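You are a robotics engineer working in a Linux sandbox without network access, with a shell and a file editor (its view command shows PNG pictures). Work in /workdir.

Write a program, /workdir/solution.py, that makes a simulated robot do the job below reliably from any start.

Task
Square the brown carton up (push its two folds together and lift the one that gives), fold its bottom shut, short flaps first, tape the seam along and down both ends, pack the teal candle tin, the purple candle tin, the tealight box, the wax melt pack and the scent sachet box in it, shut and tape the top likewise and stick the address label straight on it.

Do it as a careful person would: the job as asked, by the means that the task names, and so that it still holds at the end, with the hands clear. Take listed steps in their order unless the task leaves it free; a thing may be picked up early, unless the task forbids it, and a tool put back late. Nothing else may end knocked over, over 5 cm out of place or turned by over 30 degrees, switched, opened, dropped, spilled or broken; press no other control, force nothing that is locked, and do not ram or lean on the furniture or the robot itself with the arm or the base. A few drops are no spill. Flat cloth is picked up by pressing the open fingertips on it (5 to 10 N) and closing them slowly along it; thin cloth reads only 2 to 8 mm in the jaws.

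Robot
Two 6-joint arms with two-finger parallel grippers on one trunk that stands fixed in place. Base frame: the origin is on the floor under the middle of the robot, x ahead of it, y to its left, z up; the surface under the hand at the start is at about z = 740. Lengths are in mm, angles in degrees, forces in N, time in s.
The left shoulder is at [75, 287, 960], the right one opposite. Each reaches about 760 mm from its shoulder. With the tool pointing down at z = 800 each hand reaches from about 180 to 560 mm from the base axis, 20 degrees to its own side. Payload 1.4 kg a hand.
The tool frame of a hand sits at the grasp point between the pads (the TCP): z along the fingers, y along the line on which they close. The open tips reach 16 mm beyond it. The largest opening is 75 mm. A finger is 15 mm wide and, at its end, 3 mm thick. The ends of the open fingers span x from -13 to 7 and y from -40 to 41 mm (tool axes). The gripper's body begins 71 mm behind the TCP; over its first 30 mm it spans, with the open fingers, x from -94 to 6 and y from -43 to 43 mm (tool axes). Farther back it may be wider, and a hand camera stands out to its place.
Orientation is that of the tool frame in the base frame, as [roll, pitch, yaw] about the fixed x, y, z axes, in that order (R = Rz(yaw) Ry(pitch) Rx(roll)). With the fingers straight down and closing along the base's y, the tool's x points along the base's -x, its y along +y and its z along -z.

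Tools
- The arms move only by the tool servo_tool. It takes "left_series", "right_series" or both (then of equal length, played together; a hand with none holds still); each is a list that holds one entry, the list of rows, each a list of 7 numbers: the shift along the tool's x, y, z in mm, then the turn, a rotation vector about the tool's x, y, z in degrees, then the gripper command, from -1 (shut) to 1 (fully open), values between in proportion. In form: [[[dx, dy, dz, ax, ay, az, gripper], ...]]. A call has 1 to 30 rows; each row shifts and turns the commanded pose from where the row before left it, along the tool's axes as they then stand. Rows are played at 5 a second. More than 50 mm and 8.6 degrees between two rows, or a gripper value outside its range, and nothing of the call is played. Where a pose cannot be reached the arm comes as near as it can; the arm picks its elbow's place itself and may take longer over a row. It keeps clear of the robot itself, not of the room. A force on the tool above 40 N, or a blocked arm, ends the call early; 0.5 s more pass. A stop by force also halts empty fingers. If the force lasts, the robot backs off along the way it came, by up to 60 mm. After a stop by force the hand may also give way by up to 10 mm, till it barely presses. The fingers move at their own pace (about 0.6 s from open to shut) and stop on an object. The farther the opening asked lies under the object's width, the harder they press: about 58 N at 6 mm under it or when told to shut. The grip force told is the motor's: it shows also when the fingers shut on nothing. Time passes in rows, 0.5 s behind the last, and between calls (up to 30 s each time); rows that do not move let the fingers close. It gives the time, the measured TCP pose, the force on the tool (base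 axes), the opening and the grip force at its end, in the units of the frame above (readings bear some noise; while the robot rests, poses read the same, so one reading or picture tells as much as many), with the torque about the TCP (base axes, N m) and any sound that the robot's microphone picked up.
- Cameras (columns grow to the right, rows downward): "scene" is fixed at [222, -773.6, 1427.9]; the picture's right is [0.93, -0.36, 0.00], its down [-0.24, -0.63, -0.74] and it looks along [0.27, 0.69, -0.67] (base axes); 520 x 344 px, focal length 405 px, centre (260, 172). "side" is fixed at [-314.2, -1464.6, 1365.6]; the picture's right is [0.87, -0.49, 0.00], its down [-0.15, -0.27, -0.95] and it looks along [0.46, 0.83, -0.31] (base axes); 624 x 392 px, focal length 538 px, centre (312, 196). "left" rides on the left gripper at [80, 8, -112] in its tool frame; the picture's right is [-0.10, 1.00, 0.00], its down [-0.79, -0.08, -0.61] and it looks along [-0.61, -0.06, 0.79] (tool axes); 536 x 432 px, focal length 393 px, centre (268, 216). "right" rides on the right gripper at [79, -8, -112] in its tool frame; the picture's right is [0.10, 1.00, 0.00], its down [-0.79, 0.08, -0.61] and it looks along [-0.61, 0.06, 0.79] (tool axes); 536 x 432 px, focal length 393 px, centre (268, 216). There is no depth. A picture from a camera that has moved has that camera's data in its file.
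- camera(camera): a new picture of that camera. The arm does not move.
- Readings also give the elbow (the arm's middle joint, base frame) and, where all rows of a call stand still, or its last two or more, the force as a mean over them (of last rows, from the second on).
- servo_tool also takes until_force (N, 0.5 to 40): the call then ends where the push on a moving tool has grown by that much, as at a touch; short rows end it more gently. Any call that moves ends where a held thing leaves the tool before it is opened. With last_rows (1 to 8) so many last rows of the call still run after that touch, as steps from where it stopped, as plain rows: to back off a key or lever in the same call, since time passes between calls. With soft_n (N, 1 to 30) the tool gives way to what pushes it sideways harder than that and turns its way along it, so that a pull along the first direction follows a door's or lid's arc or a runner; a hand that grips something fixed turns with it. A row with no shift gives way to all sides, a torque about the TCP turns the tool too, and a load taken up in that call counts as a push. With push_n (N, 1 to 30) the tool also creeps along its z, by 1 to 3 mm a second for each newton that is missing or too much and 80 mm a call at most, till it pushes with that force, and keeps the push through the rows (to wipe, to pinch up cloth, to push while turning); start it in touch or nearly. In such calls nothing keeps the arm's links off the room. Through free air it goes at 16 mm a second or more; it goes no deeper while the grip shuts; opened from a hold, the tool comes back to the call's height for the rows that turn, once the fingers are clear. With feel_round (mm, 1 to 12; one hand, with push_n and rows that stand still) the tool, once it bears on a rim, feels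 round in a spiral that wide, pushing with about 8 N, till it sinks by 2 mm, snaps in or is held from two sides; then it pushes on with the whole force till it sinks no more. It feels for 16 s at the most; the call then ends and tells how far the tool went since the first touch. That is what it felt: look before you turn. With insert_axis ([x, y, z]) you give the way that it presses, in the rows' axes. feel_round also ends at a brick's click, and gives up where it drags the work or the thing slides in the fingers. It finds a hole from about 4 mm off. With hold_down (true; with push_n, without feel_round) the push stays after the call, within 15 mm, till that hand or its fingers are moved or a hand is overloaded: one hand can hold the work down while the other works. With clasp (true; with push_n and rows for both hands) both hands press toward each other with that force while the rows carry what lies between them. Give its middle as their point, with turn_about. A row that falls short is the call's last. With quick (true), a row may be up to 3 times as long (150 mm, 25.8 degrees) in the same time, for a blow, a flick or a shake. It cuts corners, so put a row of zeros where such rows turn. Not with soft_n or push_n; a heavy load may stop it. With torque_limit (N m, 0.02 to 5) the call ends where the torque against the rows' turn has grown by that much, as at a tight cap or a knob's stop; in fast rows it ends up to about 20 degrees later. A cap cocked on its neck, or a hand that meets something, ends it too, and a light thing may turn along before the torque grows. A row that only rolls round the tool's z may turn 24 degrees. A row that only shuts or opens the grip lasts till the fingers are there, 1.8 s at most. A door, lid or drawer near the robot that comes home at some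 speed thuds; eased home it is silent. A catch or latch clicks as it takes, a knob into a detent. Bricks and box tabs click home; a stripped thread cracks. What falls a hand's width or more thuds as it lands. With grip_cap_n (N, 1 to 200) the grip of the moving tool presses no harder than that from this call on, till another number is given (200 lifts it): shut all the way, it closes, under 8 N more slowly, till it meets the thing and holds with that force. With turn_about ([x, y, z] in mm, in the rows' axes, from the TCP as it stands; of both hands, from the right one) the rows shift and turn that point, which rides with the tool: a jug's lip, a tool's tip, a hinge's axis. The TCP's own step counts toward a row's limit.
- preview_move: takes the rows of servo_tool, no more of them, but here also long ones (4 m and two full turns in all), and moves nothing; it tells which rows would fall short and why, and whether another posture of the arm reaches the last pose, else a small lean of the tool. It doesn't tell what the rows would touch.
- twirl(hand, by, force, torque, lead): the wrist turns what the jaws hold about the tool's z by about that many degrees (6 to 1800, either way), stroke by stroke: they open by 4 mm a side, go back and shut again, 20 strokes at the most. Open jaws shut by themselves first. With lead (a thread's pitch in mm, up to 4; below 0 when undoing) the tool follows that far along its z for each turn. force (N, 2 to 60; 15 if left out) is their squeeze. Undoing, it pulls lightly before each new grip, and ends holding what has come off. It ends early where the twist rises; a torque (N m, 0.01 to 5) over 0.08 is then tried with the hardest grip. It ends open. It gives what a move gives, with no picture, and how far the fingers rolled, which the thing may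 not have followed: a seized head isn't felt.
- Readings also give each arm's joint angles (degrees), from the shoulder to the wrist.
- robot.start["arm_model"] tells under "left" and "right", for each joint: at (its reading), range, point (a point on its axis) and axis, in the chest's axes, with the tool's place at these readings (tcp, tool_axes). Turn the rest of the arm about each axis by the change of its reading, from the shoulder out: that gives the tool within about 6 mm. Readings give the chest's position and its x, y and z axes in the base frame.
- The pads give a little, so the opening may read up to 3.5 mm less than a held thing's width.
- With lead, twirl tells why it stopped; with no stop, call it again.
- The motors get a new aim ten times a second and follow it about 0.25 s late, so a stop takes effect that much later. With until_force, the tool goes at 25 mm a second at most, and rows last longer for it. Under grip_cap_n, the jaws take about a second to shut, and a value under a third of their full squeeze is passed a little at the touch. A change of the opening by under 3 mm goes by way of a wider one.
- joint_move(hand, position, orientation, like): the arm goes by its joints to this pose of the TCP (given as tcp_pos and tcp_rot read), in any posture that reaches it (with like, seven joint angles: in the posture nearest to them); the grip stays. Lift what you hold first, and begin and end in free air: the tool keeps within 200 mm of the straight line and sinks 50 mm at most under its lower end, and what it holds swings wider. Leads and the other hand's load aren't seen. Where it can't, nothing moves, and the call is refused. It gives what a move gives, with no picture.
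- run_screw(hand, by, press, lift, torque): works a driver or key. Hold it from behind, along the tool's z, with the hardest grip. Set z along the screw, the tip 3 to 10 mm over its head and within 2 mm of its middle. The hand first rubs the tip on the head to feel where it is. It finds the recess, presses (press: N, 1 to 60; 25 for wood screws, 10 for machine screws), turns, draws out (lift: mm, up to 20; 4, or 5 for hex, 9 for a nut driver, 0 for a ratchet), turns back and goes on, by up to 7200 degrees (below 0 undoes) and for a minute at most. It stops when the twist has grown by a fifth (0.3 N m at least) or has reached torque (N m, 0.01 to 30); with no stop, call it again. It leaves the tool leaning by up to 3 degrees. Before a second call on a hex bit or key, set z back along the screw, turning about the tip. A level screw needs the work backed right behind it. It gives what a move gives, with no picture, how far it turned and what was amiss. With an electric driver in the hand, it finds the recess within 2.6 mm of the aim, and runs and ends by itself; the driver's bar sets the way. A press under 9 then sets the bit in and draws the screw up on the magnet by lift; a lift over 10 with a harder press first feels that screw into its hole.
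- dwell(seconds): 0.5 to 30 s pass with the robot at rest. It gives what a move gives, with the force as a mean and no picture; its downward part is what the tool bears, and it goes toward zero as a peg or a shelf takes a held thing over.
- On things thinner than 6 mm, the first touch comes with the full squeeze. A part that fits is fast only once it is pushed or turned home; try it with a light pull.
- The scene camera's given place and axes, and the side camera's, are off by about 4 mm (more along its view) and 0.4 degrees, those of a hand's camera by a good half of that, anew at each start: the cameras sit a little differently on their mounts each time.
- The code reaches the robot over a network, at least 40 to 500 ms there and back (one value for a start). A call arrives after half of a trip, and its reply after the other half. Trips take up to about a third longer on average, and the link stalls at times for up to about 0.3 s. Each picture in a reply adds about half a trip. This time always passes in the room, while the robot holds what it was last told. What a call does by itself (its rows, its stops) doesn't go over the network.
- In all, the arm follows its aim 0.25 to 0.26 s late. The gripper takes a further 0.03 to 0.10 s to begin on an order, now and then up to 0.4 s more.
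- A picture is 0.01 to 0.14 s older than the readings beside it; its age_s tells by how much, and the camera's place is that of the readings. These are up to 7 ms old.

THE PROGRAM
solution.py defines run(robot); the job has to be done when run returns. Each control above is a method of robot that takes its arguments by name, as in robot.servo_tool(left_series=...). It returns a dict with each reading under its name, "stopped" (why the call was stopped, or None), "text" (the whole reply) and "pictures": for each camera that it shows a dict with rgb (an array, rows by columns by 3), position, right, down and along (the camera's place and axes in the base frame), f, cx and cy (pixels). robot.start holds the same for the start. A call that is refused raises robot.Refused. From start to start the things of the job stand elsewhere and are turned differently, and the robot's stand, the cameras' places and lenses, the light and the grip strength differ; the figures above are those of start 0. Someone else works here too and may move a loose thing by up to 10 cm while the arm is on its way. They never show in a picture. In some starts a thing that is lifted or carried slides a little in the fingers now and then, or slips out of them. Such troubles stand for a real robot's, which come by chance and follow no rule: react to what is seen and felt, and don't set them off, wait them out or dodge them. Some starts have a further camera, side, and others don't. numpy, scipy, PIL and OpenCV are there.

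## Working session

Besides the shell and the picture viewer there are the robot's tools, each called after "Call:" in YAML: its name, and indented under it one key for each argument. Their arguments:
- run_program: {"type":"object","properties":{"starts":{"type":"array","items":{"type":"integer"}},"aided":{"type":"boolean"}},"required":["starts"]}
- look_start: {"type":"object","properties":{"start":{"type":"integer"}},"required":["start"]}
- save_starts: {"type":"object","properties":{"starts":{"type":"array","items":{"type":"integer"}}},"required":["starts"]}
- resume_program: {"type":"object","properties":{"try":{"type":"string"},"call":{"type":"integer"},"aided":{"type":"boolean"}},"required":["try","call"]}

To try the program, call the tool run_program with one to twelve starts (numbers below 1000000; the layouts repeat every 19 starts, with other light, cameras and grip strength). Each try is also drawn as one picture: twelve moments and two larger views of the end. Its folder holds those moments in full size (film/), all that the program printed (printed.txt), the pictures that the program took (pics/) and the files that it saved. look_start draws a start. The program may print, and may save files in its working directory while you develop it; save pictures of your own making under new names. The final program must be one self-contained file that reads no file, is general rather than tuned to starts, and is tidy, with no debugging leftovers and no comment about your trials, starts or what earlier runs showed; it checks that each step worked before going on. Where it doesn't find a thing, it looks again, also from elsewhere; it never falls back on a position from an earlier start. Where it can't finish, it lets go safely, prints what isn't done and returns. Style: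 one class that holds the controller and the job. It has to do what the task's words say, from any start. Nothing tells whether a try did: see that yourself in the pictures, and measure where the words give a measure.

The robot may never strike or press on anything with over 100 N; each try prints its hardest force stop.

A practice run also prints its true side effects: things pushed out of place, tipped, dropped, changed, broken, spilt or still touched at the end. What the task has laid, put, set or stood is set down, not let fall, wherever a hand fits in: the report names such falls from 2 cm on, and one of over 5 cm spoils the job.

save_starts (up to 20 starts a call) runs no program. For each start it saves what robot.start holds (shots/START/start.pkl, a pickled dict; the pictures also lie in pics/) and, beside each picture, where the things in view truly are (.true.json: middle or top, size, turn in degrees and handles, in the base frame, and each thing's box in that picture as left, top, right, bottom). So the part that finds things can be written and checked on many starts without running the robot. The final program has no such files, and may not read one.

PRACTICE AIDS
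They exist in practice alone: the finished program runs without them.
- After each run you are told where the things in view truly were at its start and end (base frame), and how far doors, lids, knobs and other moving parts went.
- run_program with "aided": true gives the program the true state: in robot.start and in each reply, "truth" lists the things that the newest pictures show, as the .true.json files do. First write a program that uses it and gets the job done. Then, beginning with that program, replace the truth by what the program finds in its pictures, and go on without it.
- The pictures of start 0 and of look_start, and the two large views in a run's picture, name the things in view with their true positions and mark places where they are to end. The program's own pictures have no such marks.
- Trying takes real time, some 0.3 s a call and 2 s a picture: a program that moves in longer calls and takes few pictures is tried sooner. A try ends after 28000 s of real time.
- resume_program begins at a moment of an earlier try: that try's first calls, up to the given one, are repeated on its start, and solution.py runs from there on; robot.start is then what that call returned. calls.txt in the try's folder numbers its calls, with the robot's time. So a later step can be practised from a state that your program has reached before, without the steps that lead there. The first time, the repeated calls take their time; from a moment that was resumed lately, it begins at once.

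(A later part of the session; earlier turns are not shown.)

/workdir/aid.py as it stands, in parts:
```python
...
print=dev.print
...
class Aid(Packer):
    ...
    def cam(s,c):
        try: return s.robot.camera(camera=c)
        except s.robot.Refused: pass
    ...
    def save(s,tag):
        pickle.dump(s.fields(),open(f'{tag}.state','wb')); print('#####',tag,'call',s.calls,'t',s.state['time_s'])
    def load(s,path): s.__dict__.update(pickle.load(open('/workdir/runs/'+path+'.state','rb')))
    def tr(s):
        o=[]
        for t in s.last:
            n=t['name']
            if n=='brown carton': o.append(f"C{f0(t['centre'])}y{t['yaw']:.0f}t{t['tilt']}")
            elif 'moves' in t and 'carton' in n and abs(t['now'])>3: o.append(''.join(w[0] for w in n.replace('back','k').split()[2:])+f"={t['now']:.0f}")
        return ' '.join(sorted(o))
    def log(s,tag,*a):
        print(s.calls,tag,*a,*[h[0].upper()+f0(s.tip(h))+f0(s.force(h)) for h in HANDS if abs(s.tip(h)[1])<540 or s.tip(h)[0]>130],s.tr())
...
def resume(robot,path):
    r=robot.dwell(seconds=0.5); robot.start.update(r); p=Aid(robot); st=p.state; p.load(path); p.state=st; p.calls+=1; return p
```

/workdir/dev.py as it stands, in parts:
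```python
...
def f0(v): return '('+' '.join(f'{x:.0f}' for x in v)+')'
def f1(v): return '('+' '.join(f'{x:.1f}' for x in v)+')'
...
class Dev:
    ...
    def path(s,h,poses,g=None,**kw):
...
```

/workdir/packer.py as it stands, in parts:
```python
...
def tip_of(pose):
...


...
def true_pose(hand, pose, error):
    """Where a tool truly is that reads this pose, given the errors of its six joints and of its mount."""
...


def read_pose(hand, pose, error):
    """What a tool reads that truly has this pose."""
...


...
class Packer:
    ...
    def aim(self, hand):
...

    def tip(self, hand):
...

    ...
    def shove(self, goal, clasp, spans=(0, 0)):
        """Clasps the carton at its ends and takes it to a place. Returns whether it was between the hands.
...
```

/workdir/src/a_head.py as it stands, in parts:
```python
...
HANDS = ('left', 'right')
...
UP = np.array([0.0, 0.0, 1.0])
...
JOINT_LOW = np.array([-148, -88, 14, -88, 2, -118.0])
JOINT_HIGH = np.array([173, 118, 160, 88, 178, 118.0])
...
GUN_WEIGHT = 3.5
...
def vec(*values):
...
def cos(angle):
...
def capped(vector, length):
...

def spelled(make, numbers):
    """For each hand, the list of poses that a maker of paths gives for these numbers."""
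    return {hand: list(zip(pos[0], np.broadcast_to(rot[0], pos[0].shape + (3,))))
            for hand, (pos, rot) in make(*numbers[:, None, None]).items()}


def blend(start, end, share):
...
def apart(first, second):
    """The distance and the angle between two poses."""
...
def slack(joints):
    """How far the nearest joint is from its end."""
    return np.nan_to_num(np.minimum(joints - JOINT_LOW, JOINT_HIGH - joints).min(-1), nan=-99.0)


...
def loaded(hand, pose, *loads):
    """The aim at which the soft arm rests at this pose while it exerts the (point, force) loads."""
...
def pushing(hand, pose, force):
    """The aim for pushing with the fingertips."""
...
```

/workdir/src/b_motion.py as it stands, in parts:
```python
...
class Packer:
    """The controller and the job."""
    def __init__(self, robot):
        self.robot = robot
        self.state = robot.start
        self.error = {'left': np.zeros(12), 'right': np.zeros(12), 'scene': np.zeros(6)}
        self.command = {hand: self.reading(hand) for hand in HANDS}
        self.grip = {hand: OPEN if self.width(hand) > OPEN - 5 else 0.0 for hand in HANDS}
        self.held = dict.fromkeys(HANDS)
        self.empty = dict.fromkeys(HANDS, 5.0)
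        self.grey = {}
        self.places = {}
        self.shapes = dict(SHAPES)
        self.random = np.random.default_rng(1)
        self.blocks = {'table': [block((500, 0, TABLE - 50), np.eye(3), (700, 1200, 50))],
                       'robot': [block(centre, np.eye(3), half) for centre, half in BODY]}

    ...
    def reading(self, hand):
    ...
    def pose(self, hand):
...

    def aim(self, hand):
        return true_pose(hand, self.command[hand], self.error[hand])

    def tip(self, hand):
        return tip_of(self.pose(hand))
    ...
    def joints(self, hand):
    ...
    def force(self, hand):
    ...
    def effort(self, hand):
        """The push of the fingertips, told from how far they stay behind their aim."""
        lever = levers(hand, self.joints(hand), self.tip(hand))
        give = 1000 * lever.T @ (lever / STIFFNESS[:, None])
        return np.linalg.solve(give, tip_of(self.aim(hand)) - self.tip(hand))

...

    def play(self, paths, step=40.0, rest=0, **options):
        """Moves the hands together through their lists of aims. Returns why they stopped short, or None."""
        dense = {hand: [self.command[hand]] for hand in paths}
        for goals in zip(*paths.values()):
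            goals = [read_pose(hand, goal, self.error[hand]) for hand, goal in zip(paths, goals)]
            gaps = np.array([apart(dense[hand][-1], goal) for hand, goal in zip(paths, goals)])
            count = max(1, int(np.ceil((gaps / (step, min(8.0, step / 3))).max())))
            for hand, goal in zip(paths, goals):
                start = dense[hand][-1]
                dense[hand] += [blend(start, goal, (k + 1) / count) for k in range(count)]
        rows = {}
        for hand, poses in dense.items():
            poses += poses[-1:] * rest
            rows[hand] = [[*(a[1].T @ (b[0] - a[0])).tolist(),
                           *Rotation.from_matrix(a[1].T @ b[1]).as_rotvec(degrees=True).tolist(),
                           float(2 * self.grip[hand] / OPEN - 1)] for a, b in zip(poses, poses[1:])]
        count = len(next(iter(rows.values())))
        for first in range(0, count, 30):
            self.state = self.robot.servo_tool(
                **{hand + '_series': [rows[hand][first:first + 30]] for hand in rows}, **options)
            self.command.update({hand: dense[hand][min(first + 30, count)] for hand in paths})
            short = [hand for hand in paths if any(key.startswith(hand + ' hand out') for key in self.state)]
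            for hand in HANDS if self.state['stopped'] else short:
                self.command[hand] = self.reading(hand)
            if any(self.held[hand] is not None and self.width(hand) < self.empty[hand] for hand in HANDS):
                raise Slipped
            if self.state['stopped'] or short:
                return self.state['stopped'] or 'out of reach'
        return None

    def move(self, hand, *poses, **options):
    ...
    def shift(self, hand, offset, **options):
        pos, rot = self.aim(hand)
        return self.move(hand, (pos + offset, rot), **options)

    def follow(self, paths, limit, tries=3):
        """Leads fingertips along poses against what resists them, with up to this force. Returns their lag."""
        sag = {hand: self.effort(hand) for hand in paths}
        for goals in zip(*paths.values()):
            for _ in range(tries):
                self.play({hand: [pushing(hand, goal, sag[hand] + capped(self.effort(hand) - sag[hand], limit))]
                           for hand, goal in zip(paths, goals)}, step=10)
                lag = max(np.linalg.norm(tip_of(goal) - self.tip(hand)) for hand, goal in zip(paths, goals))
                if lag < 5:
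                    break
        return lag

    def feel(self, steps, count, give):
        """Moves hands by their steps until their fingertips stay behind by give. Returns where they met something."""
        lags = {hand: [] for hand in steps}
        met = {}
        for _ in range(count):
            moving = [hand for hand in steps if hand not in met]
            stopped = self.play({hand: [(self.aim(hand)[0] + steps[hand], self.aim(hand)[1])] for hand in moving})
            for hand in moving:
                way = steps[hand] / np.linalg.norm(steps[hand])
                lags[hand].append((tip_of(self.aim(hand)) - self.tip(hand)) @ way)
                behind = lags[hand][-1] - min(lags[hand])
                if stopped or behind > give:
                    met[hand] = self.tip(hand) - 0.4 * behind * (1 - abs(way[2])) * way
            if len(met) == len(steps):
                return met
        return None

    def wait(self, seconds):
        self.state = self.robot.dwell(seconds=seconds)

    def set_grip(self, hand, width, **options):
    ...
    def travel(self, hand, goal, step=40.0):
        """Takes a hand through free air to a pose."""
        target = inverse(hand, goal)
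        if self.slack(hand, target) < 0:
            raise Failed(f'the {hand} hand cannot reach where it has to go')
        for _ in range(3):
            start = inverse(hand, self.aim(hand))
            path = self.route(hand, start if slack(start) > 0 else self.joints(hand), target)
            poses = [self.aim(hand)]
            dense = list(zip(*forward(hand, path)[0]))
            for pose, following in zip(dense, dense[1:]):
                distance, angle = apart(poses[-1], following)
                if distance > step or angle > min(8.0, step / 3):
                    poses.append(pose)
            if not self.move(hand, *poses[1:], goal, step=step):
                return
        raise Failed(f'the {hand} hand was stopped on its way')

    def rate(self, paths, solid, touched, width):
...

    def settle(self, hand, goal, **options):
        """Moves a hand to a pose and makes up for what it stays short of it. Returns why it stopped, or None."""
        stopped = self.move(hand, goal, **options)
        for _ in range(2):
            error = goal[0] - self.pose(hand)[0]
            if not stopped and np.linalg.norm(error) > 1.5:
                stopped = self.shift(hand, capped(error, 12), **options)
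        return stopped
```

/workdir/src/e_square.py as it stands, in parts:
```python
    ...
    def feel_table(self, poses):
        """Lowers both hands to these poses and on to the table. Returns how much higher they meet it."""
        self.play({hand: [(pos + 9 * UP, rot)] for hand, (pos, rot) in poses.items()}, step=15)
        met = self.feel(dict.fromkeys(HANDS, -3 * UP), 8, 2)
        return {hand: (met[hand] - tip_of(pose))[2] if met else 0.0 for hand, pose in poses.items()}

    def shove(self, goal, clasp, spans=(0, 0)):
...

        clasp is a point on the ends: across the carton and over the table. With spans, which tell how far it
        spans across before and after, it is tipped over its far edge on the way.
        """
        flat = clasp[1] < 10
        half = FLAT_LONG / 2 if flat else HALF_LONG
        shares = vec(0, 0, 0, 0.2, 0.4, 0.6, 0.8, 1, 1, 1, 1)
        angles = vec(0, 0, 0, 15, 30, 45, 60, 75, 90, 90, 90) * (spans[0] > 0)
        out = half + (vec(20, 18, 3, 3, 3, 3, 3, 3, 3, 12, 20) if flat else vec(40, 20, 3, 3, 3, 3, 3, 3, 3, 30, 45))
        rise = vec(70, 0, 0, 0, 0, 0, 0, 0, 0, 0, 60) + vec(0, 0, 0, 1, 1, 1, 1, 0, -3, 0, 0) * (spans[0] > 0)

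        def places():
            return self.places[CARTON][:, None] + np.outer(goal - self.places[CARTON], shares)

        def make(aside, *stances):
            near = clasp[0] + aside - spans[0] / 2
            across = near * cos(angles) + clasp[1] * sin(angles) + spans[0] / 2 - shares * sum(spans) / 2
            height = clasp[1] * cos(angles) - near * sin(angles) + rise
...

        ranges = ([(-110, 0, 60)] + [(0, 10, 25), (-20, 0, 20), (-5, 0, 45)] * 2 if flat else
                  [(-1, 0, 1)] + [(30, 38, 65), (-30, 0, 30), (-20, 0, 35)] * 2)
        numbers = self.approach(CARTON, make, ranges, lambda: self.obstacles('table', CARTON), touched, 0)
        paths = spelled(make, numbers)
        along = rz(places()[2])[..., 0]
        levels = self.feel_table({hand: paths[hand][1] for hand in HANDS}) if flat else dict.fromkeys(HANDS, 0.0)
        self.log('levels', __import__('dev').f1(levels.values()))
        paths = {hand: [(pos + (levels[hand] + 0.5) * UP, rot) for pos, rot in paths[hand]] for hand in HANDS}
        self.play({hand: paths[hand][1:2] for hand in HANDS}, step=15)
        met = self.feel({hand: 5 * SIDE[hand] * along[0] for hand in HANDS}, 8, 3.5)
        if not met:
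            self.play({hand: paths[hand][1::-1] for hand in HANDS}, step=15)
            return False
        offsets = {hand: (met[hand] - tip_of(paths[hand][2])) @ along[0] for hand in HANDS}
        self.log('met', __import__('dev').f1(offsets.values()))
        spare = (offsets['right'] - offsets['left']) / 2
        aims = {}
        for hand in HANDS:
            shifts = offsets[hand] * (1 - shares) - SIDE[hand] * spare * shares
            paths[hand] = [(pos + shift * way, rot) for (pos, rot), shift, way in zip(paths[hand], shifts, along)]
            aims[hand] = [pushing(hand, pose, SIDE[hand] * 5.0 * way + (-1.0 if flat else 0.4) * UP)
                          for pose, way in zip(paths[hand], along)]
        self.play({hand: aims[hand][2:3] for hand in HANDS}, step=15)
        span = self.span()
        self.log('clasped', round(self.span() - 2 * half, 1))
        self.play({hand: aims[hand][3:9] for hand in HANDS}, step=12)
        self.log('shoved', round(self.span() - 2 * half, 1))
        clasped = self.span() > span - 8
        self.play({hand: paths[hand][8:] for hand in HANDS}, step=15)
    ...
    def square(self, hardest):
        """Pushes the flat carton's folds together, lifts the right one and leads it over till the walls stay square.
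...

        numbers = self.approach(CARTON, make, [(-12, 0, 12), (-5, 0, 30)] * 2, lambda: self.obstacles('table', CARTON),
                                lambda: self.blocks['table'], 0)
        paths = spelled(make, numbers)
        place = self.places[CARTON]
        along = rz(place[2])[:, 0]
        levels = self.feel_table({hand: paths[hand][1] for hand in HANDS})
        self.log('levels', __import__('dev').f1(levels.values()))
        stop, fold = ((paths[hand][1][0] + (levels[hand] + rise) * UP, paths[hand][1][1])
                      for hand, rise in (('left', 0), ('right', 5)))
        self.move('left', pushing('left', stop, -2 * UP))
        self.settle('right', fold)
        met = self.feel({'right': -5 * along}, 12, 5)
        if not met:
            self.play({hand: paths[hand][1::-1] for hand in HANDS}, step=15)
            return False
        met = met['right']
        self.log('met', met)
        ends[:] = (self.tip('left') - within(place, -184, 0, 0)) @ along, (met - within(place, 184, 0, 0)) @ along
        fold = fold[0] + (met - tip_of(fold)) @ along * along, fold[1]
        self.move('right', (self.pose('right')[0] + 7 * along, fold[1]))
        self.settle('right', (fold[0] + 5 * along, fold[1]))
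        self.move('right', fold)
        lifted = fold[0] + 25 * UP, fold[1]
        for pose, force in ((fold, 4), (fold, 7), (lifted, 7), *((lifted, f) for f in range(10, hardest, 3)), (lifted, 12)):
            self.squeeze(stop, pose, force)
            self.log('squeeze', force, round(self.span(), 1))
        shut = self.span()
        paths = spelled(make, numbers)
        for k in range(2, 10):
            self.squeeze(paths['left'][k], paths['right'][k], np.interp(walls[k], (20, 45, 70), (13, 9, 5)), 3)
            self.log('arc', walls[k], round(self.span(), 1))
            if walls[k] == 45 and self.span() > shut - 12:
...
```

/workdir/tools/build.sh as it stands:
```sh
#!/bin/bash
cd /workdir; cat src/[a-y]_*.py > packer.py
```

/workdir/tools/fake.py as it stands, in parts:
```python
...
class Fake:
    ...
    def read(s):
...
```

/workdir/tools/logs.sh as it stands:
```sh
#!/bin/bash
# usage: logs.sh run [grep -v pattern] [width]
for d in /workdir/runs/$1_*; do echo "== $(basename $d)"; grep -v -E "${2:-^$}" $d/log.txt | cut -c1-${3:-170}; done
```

Call:
resume_program:
  try: "039_start17"
  call: 78
  aided: true

```text
start 17: the program ran to its end; ended at 239 s after 32 calls; force stops 0; side effects: none; picture: runs/040_start17/film.png
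truly, at the start (base frame, mm): brown carton middle [523.0, -275.0, 742.0], turned -90.0 degrees; candle tin middle [574.0, -93.0, 759.0], turned 18.0 degrees; brown carton inside top [478.0, -275.0, 818.0], turned -90.0 degrees; candle tin middle [519.0, 170.0, 759.0], turned 50.0 degrees; tealight box middle [378.0, 59.0, 758.0], turned 87.0 degrees; wax melt pack middle [459.0, -36.0, 752.0], turned -107.0 degrees; scent sachet box middle [629.0, 112.0, 751.0], turned 145.0 degrees; address label middle [666.0, -40.0, 815.0], turned -90.0 degrees; brown carton left bottom flap middle [438.0, -245.0, 748.0], turned to 0.0 degrees (shut 90.0, open 0.0); brown carton front bottom flap middle [434.0, -275.0, 742.0], turned to 0.0 degrees (shut 90.0, open 0.0); brown carton left wall middle [523.0, -245.0, 748.0], turned to 2.0 degrees (shut 90.0, open 0.0); brown carton back bottom flap middle [434.0, -425.0, 751.0], turned to 0.0 degrees (shut 90.0, open 0.0); brown carton left top flap middle [608.0, -245.0, 748.0], turned to 0.0 degrees (shut 90.0, open 0.0); brown carton right bottom flap middle [438.0, -455.0, 744.0], turned to -0.0 degrees (shut 90.0, open 0.0); brown carton back wall middle [523.0, -425.0, 751.0], turned to 178.0 degrees (shut 90.0, open 0.0); brown carton front top flap middle [612.0, -275.0, 742.0], turned to 0.0 degrees (shut 90.0, open 0.0)
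truly, at the end (base frame, mm): candle tin middle [564.0, 274.0, 759.0], turned 19.0 degrees; brown carton inside top [558.0, -209.0, 818.0], turned -128.0 degrees; candle tin middle [519.0, 170.0, 759.0], turned 50.0 degrees; tealight box middle [415.0, 158.0, 758.0], turned 157.0 degrees; wax melt pack middle [422.0, 262.0, 752.0], turned -14.0 degrees; scent sachet box middle [629.0, 112.0, 751.0], turned 145.0 degrees; address label middle [666.0, -40.0, 815.0], turned -90.0 degrees
truly, parts that move: brown carton left bottom flap turns from 90 (shut) to 0 (open) degrees: 0 at the start, 0 to 0 on the way, 0 at the end; brown carton front bottom flap turns from 90 (shut) to 0 (open) degrees: 0 at the start, 0 to 0 on the way, 0 at the end; brown carton left wall turns from 90 (shut) to 0 (open) degrees: 2 at the start, 2 to 2 on the way, 2 at the end; brown carton back bottom flap turns from 90 (shut) to 0 (open) degrees: 0 at the start, 0 to 0 on the way, 0 at the end; brown carton left top flap turns from 90 (shut) to 0 (open) degrees: 0 at the start, 0 to 0 on the way, 0 at the end; brown carton right bottom flap turns from 90 (shut) to 0 (open) degrees: -0 at the start, -0 to -0 on the way, 0 at the end; brown carton back wall turns from 90 (shut) to 0 (open) degrees: 178 at the start, 178 to 178 on the way, 178 at the end; brown carton front top flap turns from 90 (shut) to 0 (open) degrees: 0 at the start, 0 to 0 on the way, 0 at the end
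EXC
```

```bash
cd /workdir; tools/logs.sh 040 '^  File|^      ' 150
```

```text
== 040_start17
79 plan shove 1.00 [-56.  18.  -5.  18.   7.   4.  15.] 0.1s
83 spot carton (517 -341 -90) moved (-4 6 0) 0.95 0.70 err (-4 13 0)
90 levels (2.5 -2.8) L(459 -142 746)(-3 3 4) R(463 -540 740)(-1 0 6) C(523 -275 742)y-90t0 kw=178
  !! 99 left  row 1 (row 1: the arm is stretched; short by 4.0 mm and 0.0 degrees)
99 met (12.3 4.8) L(467 -170 746)(-5 5 10) R(465 -523 741)(0 -1 0) C(523 -276 742)y-90t0 kw=178
100 clasped -12.1 L(452 -165 737)(5 -3 -2) R(462 -515 742)(-1 -0 1) C(524 -276 743)y-90t0 kw=178
101 shoved -24.2 L(351 -47 752)(1 -2 -2) R(379 -384 741)(1 -2 -1) C(593 -236 742)y-128t0 kw=178
102 released L(350 -17 806)(-1 0 -2) R(388 -416 800)(-0 -0 -1) C(593 -236 742)y-128t0 kw=178
False
##### slid call 102 t 221.8
102 plan square 1.00 [-0.  1.  1.  7.] 0.7s
105 spot carton FAILED
110 spot carton (541 -282 -126) moved (116 -67 -41) 0.80 1.83 err (-2 15 2)
110 plan square -8.25 [0. 0. 0. 0.] 0.1s
    why left slack -99@0 q[29. nan nan nan 62. -8.]; gap nan@0
    why right slack -99@8 q[-2. nan nan nan 96. 35.]; gap nan@0
Traceback (most recent call last):
packer.Failed: there is no room for the hands at the carton
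```

```bash
cd /workdir; python3 - <<'E'
s=open('src/a_head.py').read()
s=s.replace('''    """How far the nearest joint is from its end."""
    return np.nan_to_num(np.minimum(joints - JOINT_LOW, JOINT_HIGH - joints).min(-1), nan=-99.0)
''','''    """How far the nearest joint is from its end; a nearly stretched elbow counts by the reach that is left."""
    reach = 250 * (1 - cos((joints[..., 2] - JOINT_LOW[2]) / 2)) - 2
    return np.nan_to_num(np.minimum(np.minimum(joints - JOINT_LOW, JOINT_HIGH - joints).min(-1), reach), nan=-99.0)
''')
open('src/a_head.py','w').write(s)
E
tools/build.sh
```

```text
(no output)
```

Call:
resume_program:
  try: "039_start17"
  call: 78
  aided: true

```text
start 17: the program ran to its end; ended at 216 s after 22 calls; force stops 0; side effects: none; picture: runs/041_start17/film.png
truly, at the start (base frame, mm): brown carton middle [523.0, -275.0, 742.0], turned -90.0 degrees; candle tin middle [574.0, -93.0, 759.0], turned 18.0 degrees; brown carton inside top [478.0, -275.0, 818.0], turned -90.0 degrees; candle tin middle [519.0, 170.0, 759.0], turned 50.0 degrees; tealight box middle [378.0, 59.0, 758.0], turned 87.0 degrees; wax melt pack middle [459.0, -36.0, 752.0], turned -107.0 degrees; scent sachet box middle [629.0, 112.0, 751.0], turned 145.0 degrees; address label middle [666.0, -40.0, 815.0], turned -90.0 degrees; brown carton left bottom flap middle [438.0, -245.0, 748.0], turned to 0.0 degrees (shut 90.0, open 0.0); brown carton front bottom flap middle [434.0, -275.0, 742.0], turned to 0.0 degrees (shut 90.0, open 0.0); brown carton left wall middle [523.0, -245.0, 748.0], turned to 2.0 degrees (shut 90.0, open 0.0); brown carton back bottom flap middle [434.0, -425.0, 751.0], turned to 0.0 degrees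 (shut 90.0, open 0.0); brown carton left top flap middle [608.0, -245.0, 748.0], turned to 0.0 degrees (shut 90.0, open 0.0); brown carton right bottom flap middle [438.0, -455.0, 744.0], turned to -0.0 degrees (shut 90.0, open 0.0); brown carton back wall middle [523.0, -425.0, 751.0], turned to 178.0 degrees (shut 90.0, open 0.0); brown carton front top flap middle [612.0, -275.0, 742.0], turned to 0.0 degrees (shut 90.0, open 0.0)
truly, at the end (base frame, mm): candle tin middle [564.0, 274.0, 759.0], turned 19.0 degrees; candle tin middle [519.0, 170.0, 759.0], turned 50.0 degrees; tealight box middle [415.0, 158.0, 758.0], turned 157.0 degrees; wax melt pack middle [422.0, 262.0, 752.0], turned -14.0 degrees; scent sachet box middle [629.0, 112.0, 751.0], turned 145.0 degrees; address label middle [666.0, -40.0, 815.0], turned -90.0 degrees; brown carton right bottom flap middle [445.0, -469.0, 744.0], turned to -0.1 degrees (shut 90.0, open 0.0); brown carton back bottom flap middle [439.0, -440.0, 751.0], turned to 0.0 degrees (shut 90.0, open 0.0); brown carton left bottom flap middle [432.0, -260.0, 748.0], turned to 0.0 degrees (shut 90.0, open 0.0); brown carton right wall middle [530.0, -464.0, 744.0], turned to 2.0 degrees (shut 90.0, open 0.0); brown carton left wall middle [516.0, -254.0, 748.0], turned to 2.0 degrees (shut 90.0, open 0.0); brown carton back wall middle [528.0, -434.0, 751.0], turned to 178.0 degrees (shut 90.0, open 0.0); brown carton front bottom flap middle [430.0, -290.0, 742.0], turned to 0.0 degrees (shut 90.0, open 0.0); red tape gun middle [557.0, -676.0, 769.0], turned 10.0 degrees; brown carton left top flap middle [601.0, -249.0, 748.0], turned to 0.0 degrees (shut 90.0, open 0.0); brown carton right top flap middle [614.0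, -459.0, 744.0], turned to -0.0 degrees (shut 90.0, open 0.0)
truly, parts that move: brown carton left bottom flap turns from 90 (shut) to 0 (open) degrees: 0 at the start, 0 to 0 on the way, 0 at the end; brown carton front bottom flap turns from 90 (shut) to 0 (open) degrees: 0 at the start, 0 to 0 on the way, 0 at the end; brown carton left wall turns from 90 (shut) to 0 (open) degrees: 2 at the start, 2 to 2 on the way, 2 at the end; brown carton back bottom flap turns from 90 (shut) to 0 (open) degrees: 0 at the start, 0 to 0 on the way, 0 at the end; brown carton left top flap turns from 90 (shut) to 0 (open) degrees: 0 at the start, 0 to 0 on the way, 0 at the end; brown carton right bottom flap turns from 90 (shut) to 0 (open) degrees: -0 at the start, -0.1 to -0 on the way, -0.1 at the end; brown carton back wall turns from 90 (shut) to 0 (open) degrees: 178 at the start, 178 to 178 on the way, 178 at the end; brown carton front top flap turns from 90 (shut) to 0 (open) degrees: 0 at the start, 0 to 0 on the way, 0 at the end
EXC
```

```bash
cd /workdir; tools/logs.sh 041 '^  File|^      ' 150
```

```text
== 041_start17
79 plan shove 1.00 [-65.  19.  -9.  24.  13.  -3.  14.] 0.1s
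83 spot carton (517 -343 -90) moved (-3 4 -0) 0.94 0.53 err (-4 11 -0)
90 levels (3.3 -2.6) L(453 -143 746)(-1 1 6) R(452 -541 740)(-1 1 7) kw=178
False
##### slid call 100 t 216.2
100 plan square -8.25 [-2. 22.  0. -0.] 0.1s
    why left slack 4@2 q[41. 77. 39. 29. 85. 46.]; solid 32 label ball -30 moment 10; touched 10 table ball -17 moment 11; gap nan@0
    why right slack -99@0 q[-34.  nan  nan  nan  63. -39.]; gap nan@0
Traceback (most recent call last):
packer.Failed: there is no room for the hands at the carton
```

```bash
cd /workdir; cat >> aid.py <<'E'
VERB=[0]
def _play(s,paths,*a,**k):
    r=Packer.play(s,paths,*a,**k)
    if VERB[0]: print('   ',s.calls,*[h[0].upper()+f0(s.tip(h))+'lag'+f1(tip_of(s.aim(h))-s.tip(h))+f0(s.force(h)) for h in paths],s.tr())
    return r
Aid.play=_play
E
cat > solution.py <<'E'
import sys; sys.path.insert(0,'/workdir')
from aid import *
@main
def run(robot):
    p=resume(robot,'039_start17/cleared'); VERB[0]=1
    print(p.shove(p.flat,(0,3))); p.save('slid'); p.cam('left'); p.cam('side')
E
```

```text
(no output)
```

Call:
resume_program:
  try: "039_start17"
  call: 78
  aided: true

```text
start 17: the program ran to its end; ended at 217 s after 24 calls; force stops 0; side effects: none; picture: runs/042_start17/film.png
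truly, at the start (base frame, mm): brown carton middle [523.0, -275.0, 742.0], turned -90.0 degrees; candle tin middle [574.0, -93.0, 759.0], turned 18.0 degrees; brown carton inside top [478.0, -275.0, 818.0], turned -90.0 degrees; candle tin middle [519.0, 170.0, 759.0], turned 50.0 degrees; tealight box middle [378.0, 59.0, 758.0], turned 87.0 degrees; wax melt pack middle [459.0, -36.0, 752.0], turned -107.0 degrees; scent sachet box middle [629.0, 112.0, 751.0], turned 145.0 degrees; address label middle [666.0, -40.0, 815.0], turned -90.0 degrees; brown carton left bottom flap middle [438.0, -245.0, 748.0], turned to 0.0 degrees (shut 90.0, open 0.0); brown carton front bottom flap middle [434.0, -275.0, 742.0], turned to 0.0 degrees (shut 90.0, open 0.0); brown carton left wall middle [523.0, -245.0, 748.0], turned to 2.0 degrees (shut 90.0, open 0.0); brown carton back bottom flap middle [434.0, -425.0, 751.0], turned to 0.0 degrees (shut 90.0, open 0.0); brown carton left top flap middle [608.0, -245.0, 748.0], turned to 0.0 degrees (shut 90.0, open 0.0); brown carton right bottom flap middle [438.0, -455.0, 744.0], turned to -0.0 degrees (shut 90.0, open 0.0); brown carton back wall middle [523.0, -425.0, 751.0], turned to 178.0 degrees (shut 90.0, open 0.0); brown carton front top flap middle [612.0, -275.0, 742.0], turned to 0.0 degrees (shut 90.0, open 0.0)
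truly, at the end (base frame, mm): brown carton middle [518.0, -285.0, 742.0], turned -86.0 degrees; candle tin middle [564.0, 274.0, 759.0], turned 19.0 degrees; brown carton inside top [473.0, -288.0, 818.0], turned -86.0 degrees; candle tin middle [519.0, 170.0, 759.0], turned 50.0 degrees; tealight box middle [415.0, 158.0, 758.0], turned 157.0 degrees; wax melt pack middle [422.0, 262.0, 752.0], turned -14.0 degrees; scent sachet box middle [629.0, 112.0, 751.0], turned 145.0 degrees; address label middle [666.0, -40.0, 815.0], turned -90.0 degrees; brown carton right bottom flap middle [446.0, -471.0, 744.0], turned to -0.0 degrees (shut 90.0, open 0.0); brown carton back bottom flap middle [440.0, -441.0, 751.0], turned to 0.0 degrees (shut 90.0, open 0.0); brown carton left bottom flap middle [431.0, -261.0, 748.0], turned to 0.0 degrees (shut 90.0, open 0.0); brown carton right wall middle [531.0, -465.0, 744.0], turned to 2.0 degrees (shut 90.0, open 0.0); brown carton left wall middle [516.0, -255.0, 748.0], turned to 2.0 degrees (shut 90.0, open 0.0); brown carton back wall middle [528.0, -435.0, 751.0], turned to 178.0 degrees (shut 90.0, open 0.0); brown carton front bottom flap middle [429.0, -291.0, 742.0], turned to 0.0 degrees (shut 90.0, open 0.0); red tape gun middle [557.0, -676.0, 769.0], turned 10.0 degrees
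truly, parts that move: brown carton left bottom flap turns from 90 (shut) to 0 (open) degrees: 0 at the start, 0 to 0 on the way, 0 at the end; brown carton front bottom flap turns from 90 (shut) to 0 (open) degrees: 0 at the start, 0 to 0 on the way, 0 at the end; brown carton left wall turns from 90 (shut) to 0 (open) degrees: 2 at the start, 2 to 2 on the way, 2 at the end; brown carton back bottom flap turns from 90 (shut) to 0 (open) degrees: 0 at the start, 0 to 0 on the way, 0 at the end; brown carton left top flap turns from 90 (shut) to 0 (open) degrees: 0 at the start, 0 to 0 on the way, 0 at the end; brown carton right bottom flap turns from 90 (shut) to 0 (open) degrees: -0 at the start, -0 to -0 on the way, -0 at the end; brown carton back wall turns from 90 (shut) to 0 (open) degrees: 178 at the start, 178 to 178 on the way, 178 at the end; brown carton front top flap turns from 90 (shut) to 0 (open) degrees: 0 at the start, 0 to 0 on the way, 0 at the end
```

```bash
cd /workdir; tools/logs.sh 042 '^  File|^      ' 170
```

```text
== 042_start17
79 plan shove 1.00 [-65.  19.  -9.  24.  13.  -3.  14.] 0.2s
    81 L(453 -144 818)lag(2.2 -1.7 -4.9)(-2 1 1) kw=178
    82 R(456 -548 815)lag(0.1 0.0 -1.9)(-4 4 -0) kw=178
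83 spot carton (517 -342 -90) moved (-3 4 -0) 0.97 0.55 err (-4 11 -0)
    84 L(452 -142 757)lag(0.9 -0.8 -4.7)(-0 0 1) R(454 -542 755)lag(-0.7 0.3 -2.8)(0 -1 -0) kw=178
    85 L(452 -142 753)lag(1.2 -1.4 -4.2)(-0 0 0) R(453 -541 752)lag(-0.6 0.1 -3.3)(0 0 1) kw=178
    86 L(452 -142 750)lag(1.3 -1.1 -3.9)(-1 1 0) R(454 -541 749)lag(-0.7 0.2 -2.6)(-1 0 1) kw=178
    87 L(452 -142 747)lag(1.1 -1.3 -4.3)(-1 1 0) R(454 -542 745)lag(-0.6 0.5 -2.3)(0 -1 1) kw=178
    88 L(452 -142 746)lag(1.2 -1.4 -6.3)(-3 2 5) R(453 -542 742)lag(0.0 0.4 -2.3)(-2 0 1) kw=178
    89 R(453 -541 741)lag(-0.0 -0.1 -4.0)(-4 1 4) kw=178
    90 R(453 -541 740)lag(0.2 0.1 -6.3)(2 -2 8) kw=178
90 levels (3.3 -2.5) L(452 -142 746)(-2 2 6) R(453 -541 740)(2 -2 8) kw=178
    91 L(452 -142 748)lag(0.9 -1.2 -1.2)(-1 1 0) R(453 -542 742)lag(-0.3 0.3 -0.8)(-3 0 1) kw=178
    92 L(453 -148 751)lag(-0.5 -0.4 -3.9)(-3 4 1) R(453 -540 742)lag(-0.5 4.1 -0.8)(2 -4 3) kw=178
    93 L(453 -153 752)lag(0.1 0.2 -4.9)(-3 3 1) R(454 -539 742)lag(-0.7 8.1 -0.7)(2 -5 3) kw=178
    94 L(452 -158 751)lag(0.5 0.0 -4.3)(-3 4 0) kw=178
    95 L(453 -164 751)lag(-0.3 0.8 -4.5)(-3 4 0) kw=178
    96 L(453 -168 751)lag(0.2 -0.5 -4.5)(-5 4 0) kw=178
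    97 L(453 -172 751)lag(-0.5 -1.4 -4.1)(-3 4 1) kw=178
    98 L(453 -177 751)lag(0.2 -1.8 -4.0)(-4 6 0) kw=178
    99 L(453 -182 751)lag(-0.5 -1.1 -4.2)(-3 6 2) kw=178
    100 L(453 -140 817)lag(0.2 -1.3 0.2)(1 -0 -1) R(453 -543 809)lag(-0.3 -0.2 1.7)(4 -3 0) kw=178
False
##### slid call 100 t 216.3
```

```bash
cd /workdir; python3 - <<'E'
s=open('src/b_motion.py').read()
s=s.replace("""        self.command = {hand: self.reading(hand) for hand in HANDS}
""","""        self.command = {hand: self.reading(hand) for hand in HANDS}
        self.aim = dict(self.command)
        self.sag = {hand: np.zeros(3) for hand in HANDS}
        self.weight = dict.fromkeys(HANDS)
""")
s=s.replace('''    def aim(self, hand):
        return true_pose(hand, self.command[hand], self.error[hand])

''','''    def lag(self, hand):
        return tip_of(self.aim[hand]) - self.tip(hand)

''')
s=s.replace("np.linalg.solve(give, tip_of(self.aim(hand)) - self.tip(hand))","np.linalg.solve(give, self.lag(hand))")
i=s.index('    def play(self'); j=s.index('        rows = {}')
s=s[:i]+'''    def order(self, hand, aim):
        """What to tell a soft arm so that it comes to rest at its aim."""
        if self.weight[hand] is not None:
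            aim = loaded(hand, aim, (aim[0] + aim[1] @ self.weight[hand], GUN_WEIGHT * UP))
        return read_pose(hand, (aim[0] + self.sag[hand], aim[1]), self.error[hand])

    def play(self, paths, step=40.0, rest=0, **options):
        """Moves the hands together through their lists of aims. Returns why they stopped short, or None."""
        dense = {hand: [self.command[hand]] for hand in paths}
        for goals in zip(*paths.values()):
            goals = [self.order(hand, goal) for hand, goal in zip(paths, goals)]
            gaps = np.array([apart(dense[hand][-1], goal) for hand, goal in zip(paths, goals)])
            count = max(1, int(np.ceil((gaps / (step, min(8.0, step / 3))).max())))
            for hand, goal in zip(paths, goals):
                start = dense[hand][-1]
                dense[hand] += [blend(start, goal, (k + 1) / count) for k in range(count)]
        self.aim.update({hand: path[-1] for hand, path in paths.items()})
'''+s[j:]
s=s.replace('''            for hand in HANDS if self.state['stopped'] else short:
                self.command[hand] = self.reading(hand)
''','''            for hand in HANDS if self.state['stopped'] else short:
                self.command[hand] = self.reading(hand)
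            if self.state['stopped'] or short:
                self.aim.update({hand: self.pose(hand) for hand in (HANDS if self.state['stopped'] else paths)})
''')
s=s.replace('''        pos, rot = self.aim(hand)
        return self.move(hand, (pos + offset, rot), **options)''','''        return self.move(hand, shifted(self.aim[hand], offset), **options)''')
i=s.index('    def follow(self'); j=s.index('    def wait(self')
s=s[:i]+'''    def follow(self, paths, limit, tries=3):
        """Leads fingertips along poses against what resists them, with up to this force. Returns their lag."""
        for goals in zip(*paths.values()):
            for _ in range(tries):
                self.play({hand: [pushing(hand, goal, capped(self.effort(hand), limit))]
                           for hand, goal in zip(paths, goals)}, step=10)
                lag = max(np.linalg.norm(tip_of(goal) - self.tip(hand)) for hand, goal in zip(paths, goals))
                if lag < 5:
                    break
        return lag

    def feel(self, steps, count, give):
        """Moves hands by their steps until their fingertips stay behind by give. Returns where they met something."""
        lags = {hand: [] for hand in steps}
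        met = {}
        for _ in range(count):
            moving = [hand for hand in steps if hand not in met]
            stopped = self.play({hand: [shifted(self.aim[hand], steps[hand])] for hand in moving})
            for hand in moving:
                way = steps[hand] / np.linalg.norm(steps[hand])
                lags[hand].append(self.lag(hand) @ way)
                behind = lags[hand][-1] - min(lags[hand])
                if stopped or behind > give:
                    met[hand] = self.tip(hand) - 0.45 * behind * way
                    self.sag[hand] += np.clip(min(lags[hand]), -3, 3) * way
                elif behind < 1.5:
                    self.sag[hand] += 0.7 * (self.lag(hand) - lags[hand][-1] * way)
            if len(met) == len(steps):
                return met
        return None

'''+s[j:]
s=s.replace("self.aim(hand)","self.aim[hand]")
s=s.replace('''            if not self.move(hand, *poses[1:], goal, step=step):
                return
''','''            if not self.move(hand, *poses[1:], goal, step=step):
                self.sag[hand] = capped(self.sag[hand] + self.lag(hand), 10)
                return
''')
i=s.index('    def settle(self')
s=s[:i]+'''    def settle(self, hand, goal, **options):
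        """Moves a hand to a pose in free air and makes up for what it stays short of it."""
        self.move(hand, goal, **options)
        for _ in range(2):
            if np.linalg.norm(self.lag(hand)) > 1.5:
                self.sag[hand] = capped(self.sag[hand] + self.lag(hand), 12)
                self.move(hand, goal)
'''
open('src/b_motion.py','w').write(s)
s=open('src/a_head.py').read()
s=s.replace('''def spelled(''','''def shifted(pose, offset):
    return pose[0] + offset, pose[1]


def spelled(''')
open('src/a_head.py','w').write(s)
s=open('src/e_square.py').read()
s=s.replace("paths = {hand: [(pos + (levels[hand] + 0.5) * UP, rot) for pos, rot in paths[hand]] for hand in HANDS}\n        self.play({hand: paths[hand][1:2] for hand in HANDS}, step=15)",
"paths = {hand: [shifted(pose, (levels[hand] + 1.5) * UP) for pose in paths[hand]] for hand in HANDS}\n        self.play({hand: [shifted(paths[hand][1], 7 * UP), paths[hand][1]] for hand in HANDS}, step=15)")
s=s.replace("vec(20, 18, 3, 3, 3, 3, 3, 3, 3, 12, 20)","vec(22, 22, 3, 3, 3, 3, 3, 3, 3, 12, 20)")
s=s.replace("rise = vec(70, 0, 0, 0, 0, 0, 0, 0, 0, 0, 60) + vec(0, 0, 0, 1, 1, 1, 1, 0, -3, 0, 0) * (spans[0] > 0)",
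"rise = vec(70, 0, 0, 1, 1, 1, 1, 0, -3, 0, 60) if spans[0] else vec(70, 0, 0, 4, 4, 4, 4, 4, 1, 1, 60)")
s=s.replace("SIDE[hand] * 5.0 * way + (-1.0 if flat else 0.4) * UP","SIDE[hand] * 5.0 * way + 0.4 * UP")
s=s.replace("paths[hand] = [(pos + shift * way, rot) for (pos, rot), shift, way in zip(paths[hand], shifts, along)]","paths[hand] = [shifted(pose, shift * way) for pose, shift, way in zip(paths[hand], shifts, along)]")
s=s.replace("{hand: [(pos + 9 * UP, rot)] for hand, (pos, rot) in poses.items()}","{hand: [shifted(pose, 9 * UP)] for hand, pose in poses.items()}")
s=s.replace("""        stop, fold = ((paths[hand][1][0] + (levels[hand] + rise) * UP, paths[hand][1][1])
                      for hand, rise in (('left', 0), ('right', 5)))
        self.move('left', pushing('left', stop, -2 * UP))
        self.settle('right', fold)
""","""        stop = shifted(paths['left'][1], levels['left'] * UP)
        fold = shifted(paths['right'][1], (levels['right'] + 4) * UP)
        self.move('left', pushing('left', stop, -3 * UP))
        self.move('right', shifted(fold, 6 * UP), fold)
""")
s=s.replace("""        fold = fold[0] + (met - tip_of(fold)) @ along * along, fold[1]
        self.move('right', (self.pose('right')[0] + 7 * along, fold[1]))
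        self.settle('right', (fold[0] + 5 * along, fold[1]))
        self.move('right', fold)
        lifted = fold[0] + 25 * UP, fold[1]
""","""        fold = shifted(fold, (met - tip_of(fold)) @ along * along)
        self.settle('right', shifted(fold, 7 * along))
        self.move('right', shifted(fold, -2 * along))
        lifted = shifted(fold, 25 * UP)
""")
open('src/e_square.py','w').write(s)
s=open('aid.py').read()
s=s.replace("f1(tip_of(s.aim(h))-s.tip(h))","f1(s.lag(h))")
s=s.replace("p.state=st; p.calls+=1;","p.state=st; p.calls+=1; p.aim={h:true_pose(h,p.command[h],p.error[h]) for h in HANDS} if 'aim' not in pickle.load(open('/workdir/runs/'+path+'.state','rb')) else p.aim;")
open('aid.py','w').write(s)
E
grep -n "aim(" src/*.py; tools/build.sh
cat > solution.py <<'E'
import sys; sys.path.insert(0,'/workdir')
from aid import *
@main
def run(robot):
    p=resume(robot,'039_start17/cleared'); VERB[0]=1
    print(p.shove(p.flat,(0,3))); p.save('slid'); VERB[0]=0
    if not p.square(25): return
    p.save('squared'); p.cam('scene'); p.log('end')
    print(p.shove(p.work,(-35,35),(253,153))); p.cam('scene'); p.log('end'); p.save('flip1')
E
```

```text
(no output)
```

Call:
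resume_program:
  try: "039_start17"
  call: 78
  aided: true

```text
start 17: the program ran to its end; ended at 304 s after 86 calls; force stops 0; side effects: none; picture: runs/043_start17/film.png
truly, at the start (base frame, mm): brown carton middle [523.0, -275.0, 742.0], turned -90.0 degrees; candle tin middle [574.0, -93.0, 759.0], turned 18.0 degrees; brown carton inside top [478.0, -275.0, 818.0], turned -90.0 degrees; candle tin middle [519.0, 170.0, 759.0], turned 50.0 degrees; tealight box middle [378.0, 59.0, 758.0], turned 87.0 degrees; wax melt pack middle [459.0, -36.0, 752.0], turned -107.0 degrees; scent sachet box middle [629.0, 112.0, 751.0], turned 145.0 degrees; address label middle [666.0, -40.0, 815.0], turned -90.0 degrees; brown carton left bottom flap middle [438.0, -245.0, 748.0], turned to 0.0 degrees (shut 90.0, open 0.0); brown carton front bottom flap middle [434.0, -275.0, 742.0], turned to 0.0 degrees (shut 90.0, open 0.0); brown carton left wall middle [523.0, -245.0, 748.0], turned to 2.0 degrees (shut 90.0, open 0.0); brown carton back bottom flap middle [434.0, -425.0, 751.0], turned to 0.0 degrees (shut 90.0, open 0.0); brown carton left top flap middle [608.0, -245.0, 748.0], turned to 0.0 degrees (shut 90.0, open 0.0); brown carton right bottom flap middle [438.0, -455.0, 744.0], turned to -0.0 degrees (shut 90.0, open 0.0); brown carton back wall middle [523.0, -425.0, 751.0], turned to 178.0 degrees (shut 90.0, open 0.0); brown carton front top flap middle [612.0, -275.0, 742.0], turned to 0.0 degrees (shut 90.0, open 0.0)
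truly, at the end (base frame, mm): brown carton middle [455.0, -160.0, 866.0], turned -66.0 degrees; candle tin middle [564.0, 274.0, 759.0], turned 19.0 degrees; candle tin middle [519.0, 170.0, 759.0], turned 50.0 degrees; tealight box middle [414.0, 164.0, 758.0], turned 160.0 degrees; wax melt pack middle [422.0, 262.0, 752.0], turned -14.0 degrees; scent sachet box middle [629.0, 112.0, 751.0], turned 145.0 degrees; address label middle [666.0, -40.0, 815.0], turned -90.0 degrees; brown carton left bottom flap middle [483.0, -31.0, 951.0], turned to 0.0 degrees (shut 90.0, open 0.0); brown carton right bottom flap middle [568.0, -226.0, 951.0], turned to 0.4 degrees (shut 90.0, open 0.0); brown carton front bottom flap middle [455.0, -160.0, 955.0], turned to 0.2 degrees (shut 90.0, open 0.0); brown carton right wall middle [569.0, -226.0, 866.0], turned to 90.0 degrees (shut 90.0, open 0.0); brown carton right top flap middle [569.0, -226.0, 782.0], turned to -0.0 degrees (shut 90.0, open 0.0); brown carton back bottom flap middle [596.0, -98.0, 955.0], turned to 0.0 degrees (shut 90.0, open 0.0); brown carton front top flap middle [456.0, -159.0, 778.0], turned to 0.7 degrees (shut 90.0, open 0.0); brown carton back wall middle [596.0, -98.0, 866.0], turned to 90.0 degrees (shut 90.0, open 0.0); brown carton back top flap middle [595.0, -98.0, 778.0], turned to 1.0 degrees (shut 90.0, open 0.0)
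truly, parts that move: brown carton left bottom flap turns from 90 (shut) to 0 (open) degrees: 0 at the start, 0 to 0 on the way, 0 at the end; brown carton front bottom flap turns from 90 (shut) to 0 (open) degrees: 0 at the start, 0 to 0.2 on the way, 0.2 at the end; brown carton left wall turns from 90 (shut) to 0 (open) degrees: 2 at the start, 2 to 135 on the way, 89.4 at the end; brown carton back bottom flap turns from 90 (shut) to 0 (open) degrees: 0 at the start, 0 to 0 on the way, 0 at the end; brown carton left top flap turns from 90 (shut) to 0 (open) degrees: 0 at the start, 0 to 0.1 on the way, 0.1 at the end; brown carton right bottom flap turns from 90 (shut) to 0 (open) degrees: -0 at the start, -0 to 0.4 on the way, 0.4 at the end; brown carton back wall turns from 90 (shut) to 0 (open) degrees: 178 at the start, 45 to 178 on the way, 90 at the end; brown carton front top flap turns from 90 (shut) to 0 (open) degrees: 0 at the start, 0 to 0.7 on the way, 0.7 at the end
```

```bash
cd /workdir; tools/logs.sh 043 '^  File|^      ' 170
```

```text
== 043_start17
79 plan shove 1.00 [-62.  21.  -2.  23.   9.   5.  18.] 0.1s
    80 R(459 -549 815)lag(0.3 -0.4 -2.3)(-3 3 0) kw=178
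    82 L(457 -143 815)lag(1.1 -0.8 -2.3)(-4 4 0) kw=178
83 spot carton (517 -341 -89) moved (-3 6 0) 0.98 0.72 err (-4 13 1)
    84 L(455 -139 754)lag(-0.8 1.0 -1.9)(2 -1 1) R(459 -545 752)lag(-1.6 0.4 -0.3)(-1 0 1) kw=178
    85 L(454 -139 751)lag(-0.2 0.6 -1.5)(-2 1 2) R(459 -544 750)lag(-1.5 0.0 -0.7)(-1 0 1) kw=178
    86 L(454 -139 749)lag(-0.3 0.4 -2.7)(0 -0 1) R(458 -544 746)lag(-0.7 -0.4 -0.2)(-0 1 1) kw=178
    87 L(454 -139 746)lag(0.0 0.4 -3.2)(-3 4 5) R(457 -544 743)lag(0.5 0.0 -0.3)(-0 -0 0) kw=178
    88 L(454 -138 745)lag(0.3 0.1 -5.5)(-2 3 7) R(457 -544 741)lag(0.3 0.0 -1.1)(-1 -1 5) kw=178
    89 R(457 -544 741)lag(0.5 -0.2 -3.5)(-4 2 7) kw=178
89 levels (4.2 -1.0) L(454 -139 745)(-3 3 7) R(457 -544 741)(-4 2 7) kw=178
    90 L(453 -139 749)lag(0.8 0.3 -0.0)(-0 0 1) R(457 -544 743)lag(0.2 -0.1 0.5)(-2 2 -0) kw=178
    91 L(455 -144 750)lag(-1.2 0.7 -0.8)(-2 4 1) R(457 -542 742)lag(0.3 2.5 1.7)(2 -4 2) kw=178
    92 L(455 -149 749)lag(-0.6 0.8 -0.2)(-3 4 0) R(458 -539 742)lag(-0.2 4.7 1.5)(2 -4 1) kw=178
    93 L(455 -154 748)lag(-0.5 0.9 0.2)(-3 4 1) R(457 -534 742)lag(-0.1 4.7 1.4)(3 -4 -1) kw=178
    94 L(454 -159 749)lag(0.2 1.0 -0.3)(-4 5 1) R(457 -528 742)lag(0.5 3.2 1.4)(3 -2 1) kw=178
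    95 L(454 -165 749)lag(0.5 1.2 0.2)(-2 2 0) R(456 -521 742)lag(1.4 1.2 1.2)(4 -2 -2) kw=178
    96 L(454 -169 748)lag(0.2 0.2 0.7)(-4 5 0) R(457 -515 743)lag(0.4 0.7 0.5)(3 -2 -2) kw=178
    97 L(454 -169 747)lag(0.5 -4.1 1.3)(-4 5 1) R(460 -514 744)lag(-2.4 5.1 -0.0)(2 -4 -2) kw=178
97 met (9.6 -8.9) L(454 -169 747)(-4 5 1) R(460 -514 744)(2 -4 -2) kw=178
    98 L(454 -170 750)lag(0.7 -15.3 9.6)(3 -0 -0) R(459 -512 746)lag(-5.6 14.9 -1.1)(-2 -2 0) kw=178
98 clasped -19.9 L(454 -170 750)(3 -0 -0) R(459 -512 746)(-2 -2 0) kw=178
    99 L(346 -48 748)lag(5.8 -17.2 12.2)(-3 4 0) R(381 -390 747)lag(-8.1 12.9 -0.8)(2 -5 -0) kw=178
99 shoved -17.4 L(346 -48 748)(-3 4 0) R(381 -390 747)(2 -5 -0) kw=178
    100 L(346 -28 805)lag(0.3 -1.1 3.7)(-1 -1 -2) R(382 -410 803)lag(-1.6 -1.3 0.0)(1 1 -1) kw=178
100 released L(346 -28 805)(-1 -1 -2) R(382 -410 803)(1 1 -1) kw=178
True
##### slid call 100 t 220.3
100 plan square 1.00 [-0.  1.  1.  7.] 0.8s
103 spot carton (425 -213 -85) moved (0 2 0) 0.96 0.43 err (-96 140 5)
108 levels (-0.1 1.9) L(407 -19 741)(-3 2 4) R(444 -410 742)(-3 0 6) kw=178
120 met [ 443.4 -373.5  745.4] L(406 -18 741)(-1 1 4) R(443 -369 745)(3 -7 0) kw=178
124 squeeze 4 351.7 L(407 -20 742)(-2 4 2) R(439 -370 749)(2 -3 -0) kw=178
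125 squeeze 7 349.8 L(407 -21 742)(-3 7 1) R(440 -369 749)(-2 -4 1) kw=178
126 squeeze 7 350.4 L(407 -21 742)(1 5 2) R(438 -369 772)(1 -5 -2) kw=178
127 squeeze 10 348.1 L(407 -22 743)(3 7 0) R(440 -367 774)(1 -7 1) kw=178
128 squeeze 13 346.6 L(407 -23 743)(-2 10 1) R(440 -366 774)(-0 -9 0) kw=177 lw=3 rw=3
129 squeeze 16 343.4 L(408 -24 745)(-3 14 -2) R(440 -365 774)(3 -14 -0) kw=169 lw=11 rw=11
130 squeeze 19 341.8 L(408 -25 745)(-4 17 -1) R(440 -363 775)(3 -17 1) kw=168 lw=12 rw=12
131 squeeze 22 340.3 L(408 -25 745)(-4 19 -1) R(440 -363 775)(0 -18 1) kw=169 lw=11 rw=11
132 squeeze 12 345.9 L(407 -23 743)(1 9 0) R(441 -365 776)(-3 -7 1) kw=168 lw=12 rw=12
133 arc 20.0 340.8 L(407 -22 744)(1 10 -0) R(441 -357 796)(2 -14 2) kw=160 lw=20 rw=20
134 arc 30.0 334.9 L(407 -20 743)(1 8 0) R(440 -345 819)(2 -13 5) kw=150 lw=30 rw=30
135 arc 45.0 324.2 L(406 -17 743)(2 7 1) R(439 -322 848)(4 -9 6) kw=135 lw=45 rw=45
136 arc 60.0 306.4 L(406 -16 743)(2 4 1) R(436 -293 871)(1 -8 8) kw=120 lw=60 rw=60
137 arc 70.0 290.3 L(405 -16 742)(3 4 2) R(434 -268 883)(0 -5 5) kw=109 lw=71 rw=71
138 arc 80.0 269.9 L(406 -16 742)(-1 4 -2) R(431 -240 890)(0 -4 9) kw=97 lw=83 rw=83
139 arc 90.0 245.8 L(406 -16 742)(1 2 1) R(428 -210 891)(0 -1 9) kw=85 lw=95 rw=95
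140 arc 100.0 219.3 L(406 -16 742)(0 2 -1) R(425 -181 885)(-2 -1 12) kw=72 lw=108 rw=108
141 over L(407 -16 741)(0 0 1) R(425 -172 881)(-1 5 21) kw=68 lw=112 rw=112
142 over L(407 -15 741)(-0 1 1) R(425 -168 880)(-1 6 19) kw=66 lw=114 rw=114
143 over L(396 97 828)(2 0 -2) R(424 -163 878)(-1 3 14) kw=64 lw=116 rw=116
144 over L(396 97 828)(1 0 -1) R(419 -129 850)(3 1 19) kw=45 lw=135 rw=135
147 squared L(396 96 828)(0 -1 -1) R(434 -283 923)(-1 1 -1) kw=91 lw=89 rw=89
##### squared call 147 t 280.5
148 end L(396 96 828)(0 -1 -1) R(434 -283 923)(-1 1 -1) kw=91 rw=89
148 plan shove 1.00 [-0. 37.  7.  6. 37. -9. 30.] 0.2s
151 spot carton (421 -141 -85) moved (4 -15 -0) 0.98 0.78 err (-102 134 5)
151 plan shove 1.00 [ 0. 41.  3.  8. 36.  0. 32.] 0.2s
154 spot carton (421 -141 -85) moved (-0 0 0) 0.97 0.65 err (-102 134 5)
154 levels (0.0 0.0) L(376 3 846)(-0 -0 2) R(399 -289 846)(-2 1 1) kw=91 rw=89
160 met (2.3 0.2) L(377 -39 773)(-3 5 2) R(398 -251 775)(1 -3 -1) kw=92 rw=88
161 clasped -1.4 L(377 -39 775)(-0 3 -1) R(396 -250 779)(-0 -2 1) kw=92 rw=88
162 shoved -0.4 L(380 -65 900)(-4 7 -0) R(471 -257 913)(-1 -5 8) kw=88 rw=92
163 released L(362 -27 960)(-0 0 -2) R(487 -302 965)(-2 2 -2) kw=90 rw=90
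True
164 end L(362 -27 960)(-0 0 -2) R(487 -302 965)(-2 2 -2) C(455 -160 866)y-66t90 kw=90 rw=90
##### flip1 call 164 t 303.8
```

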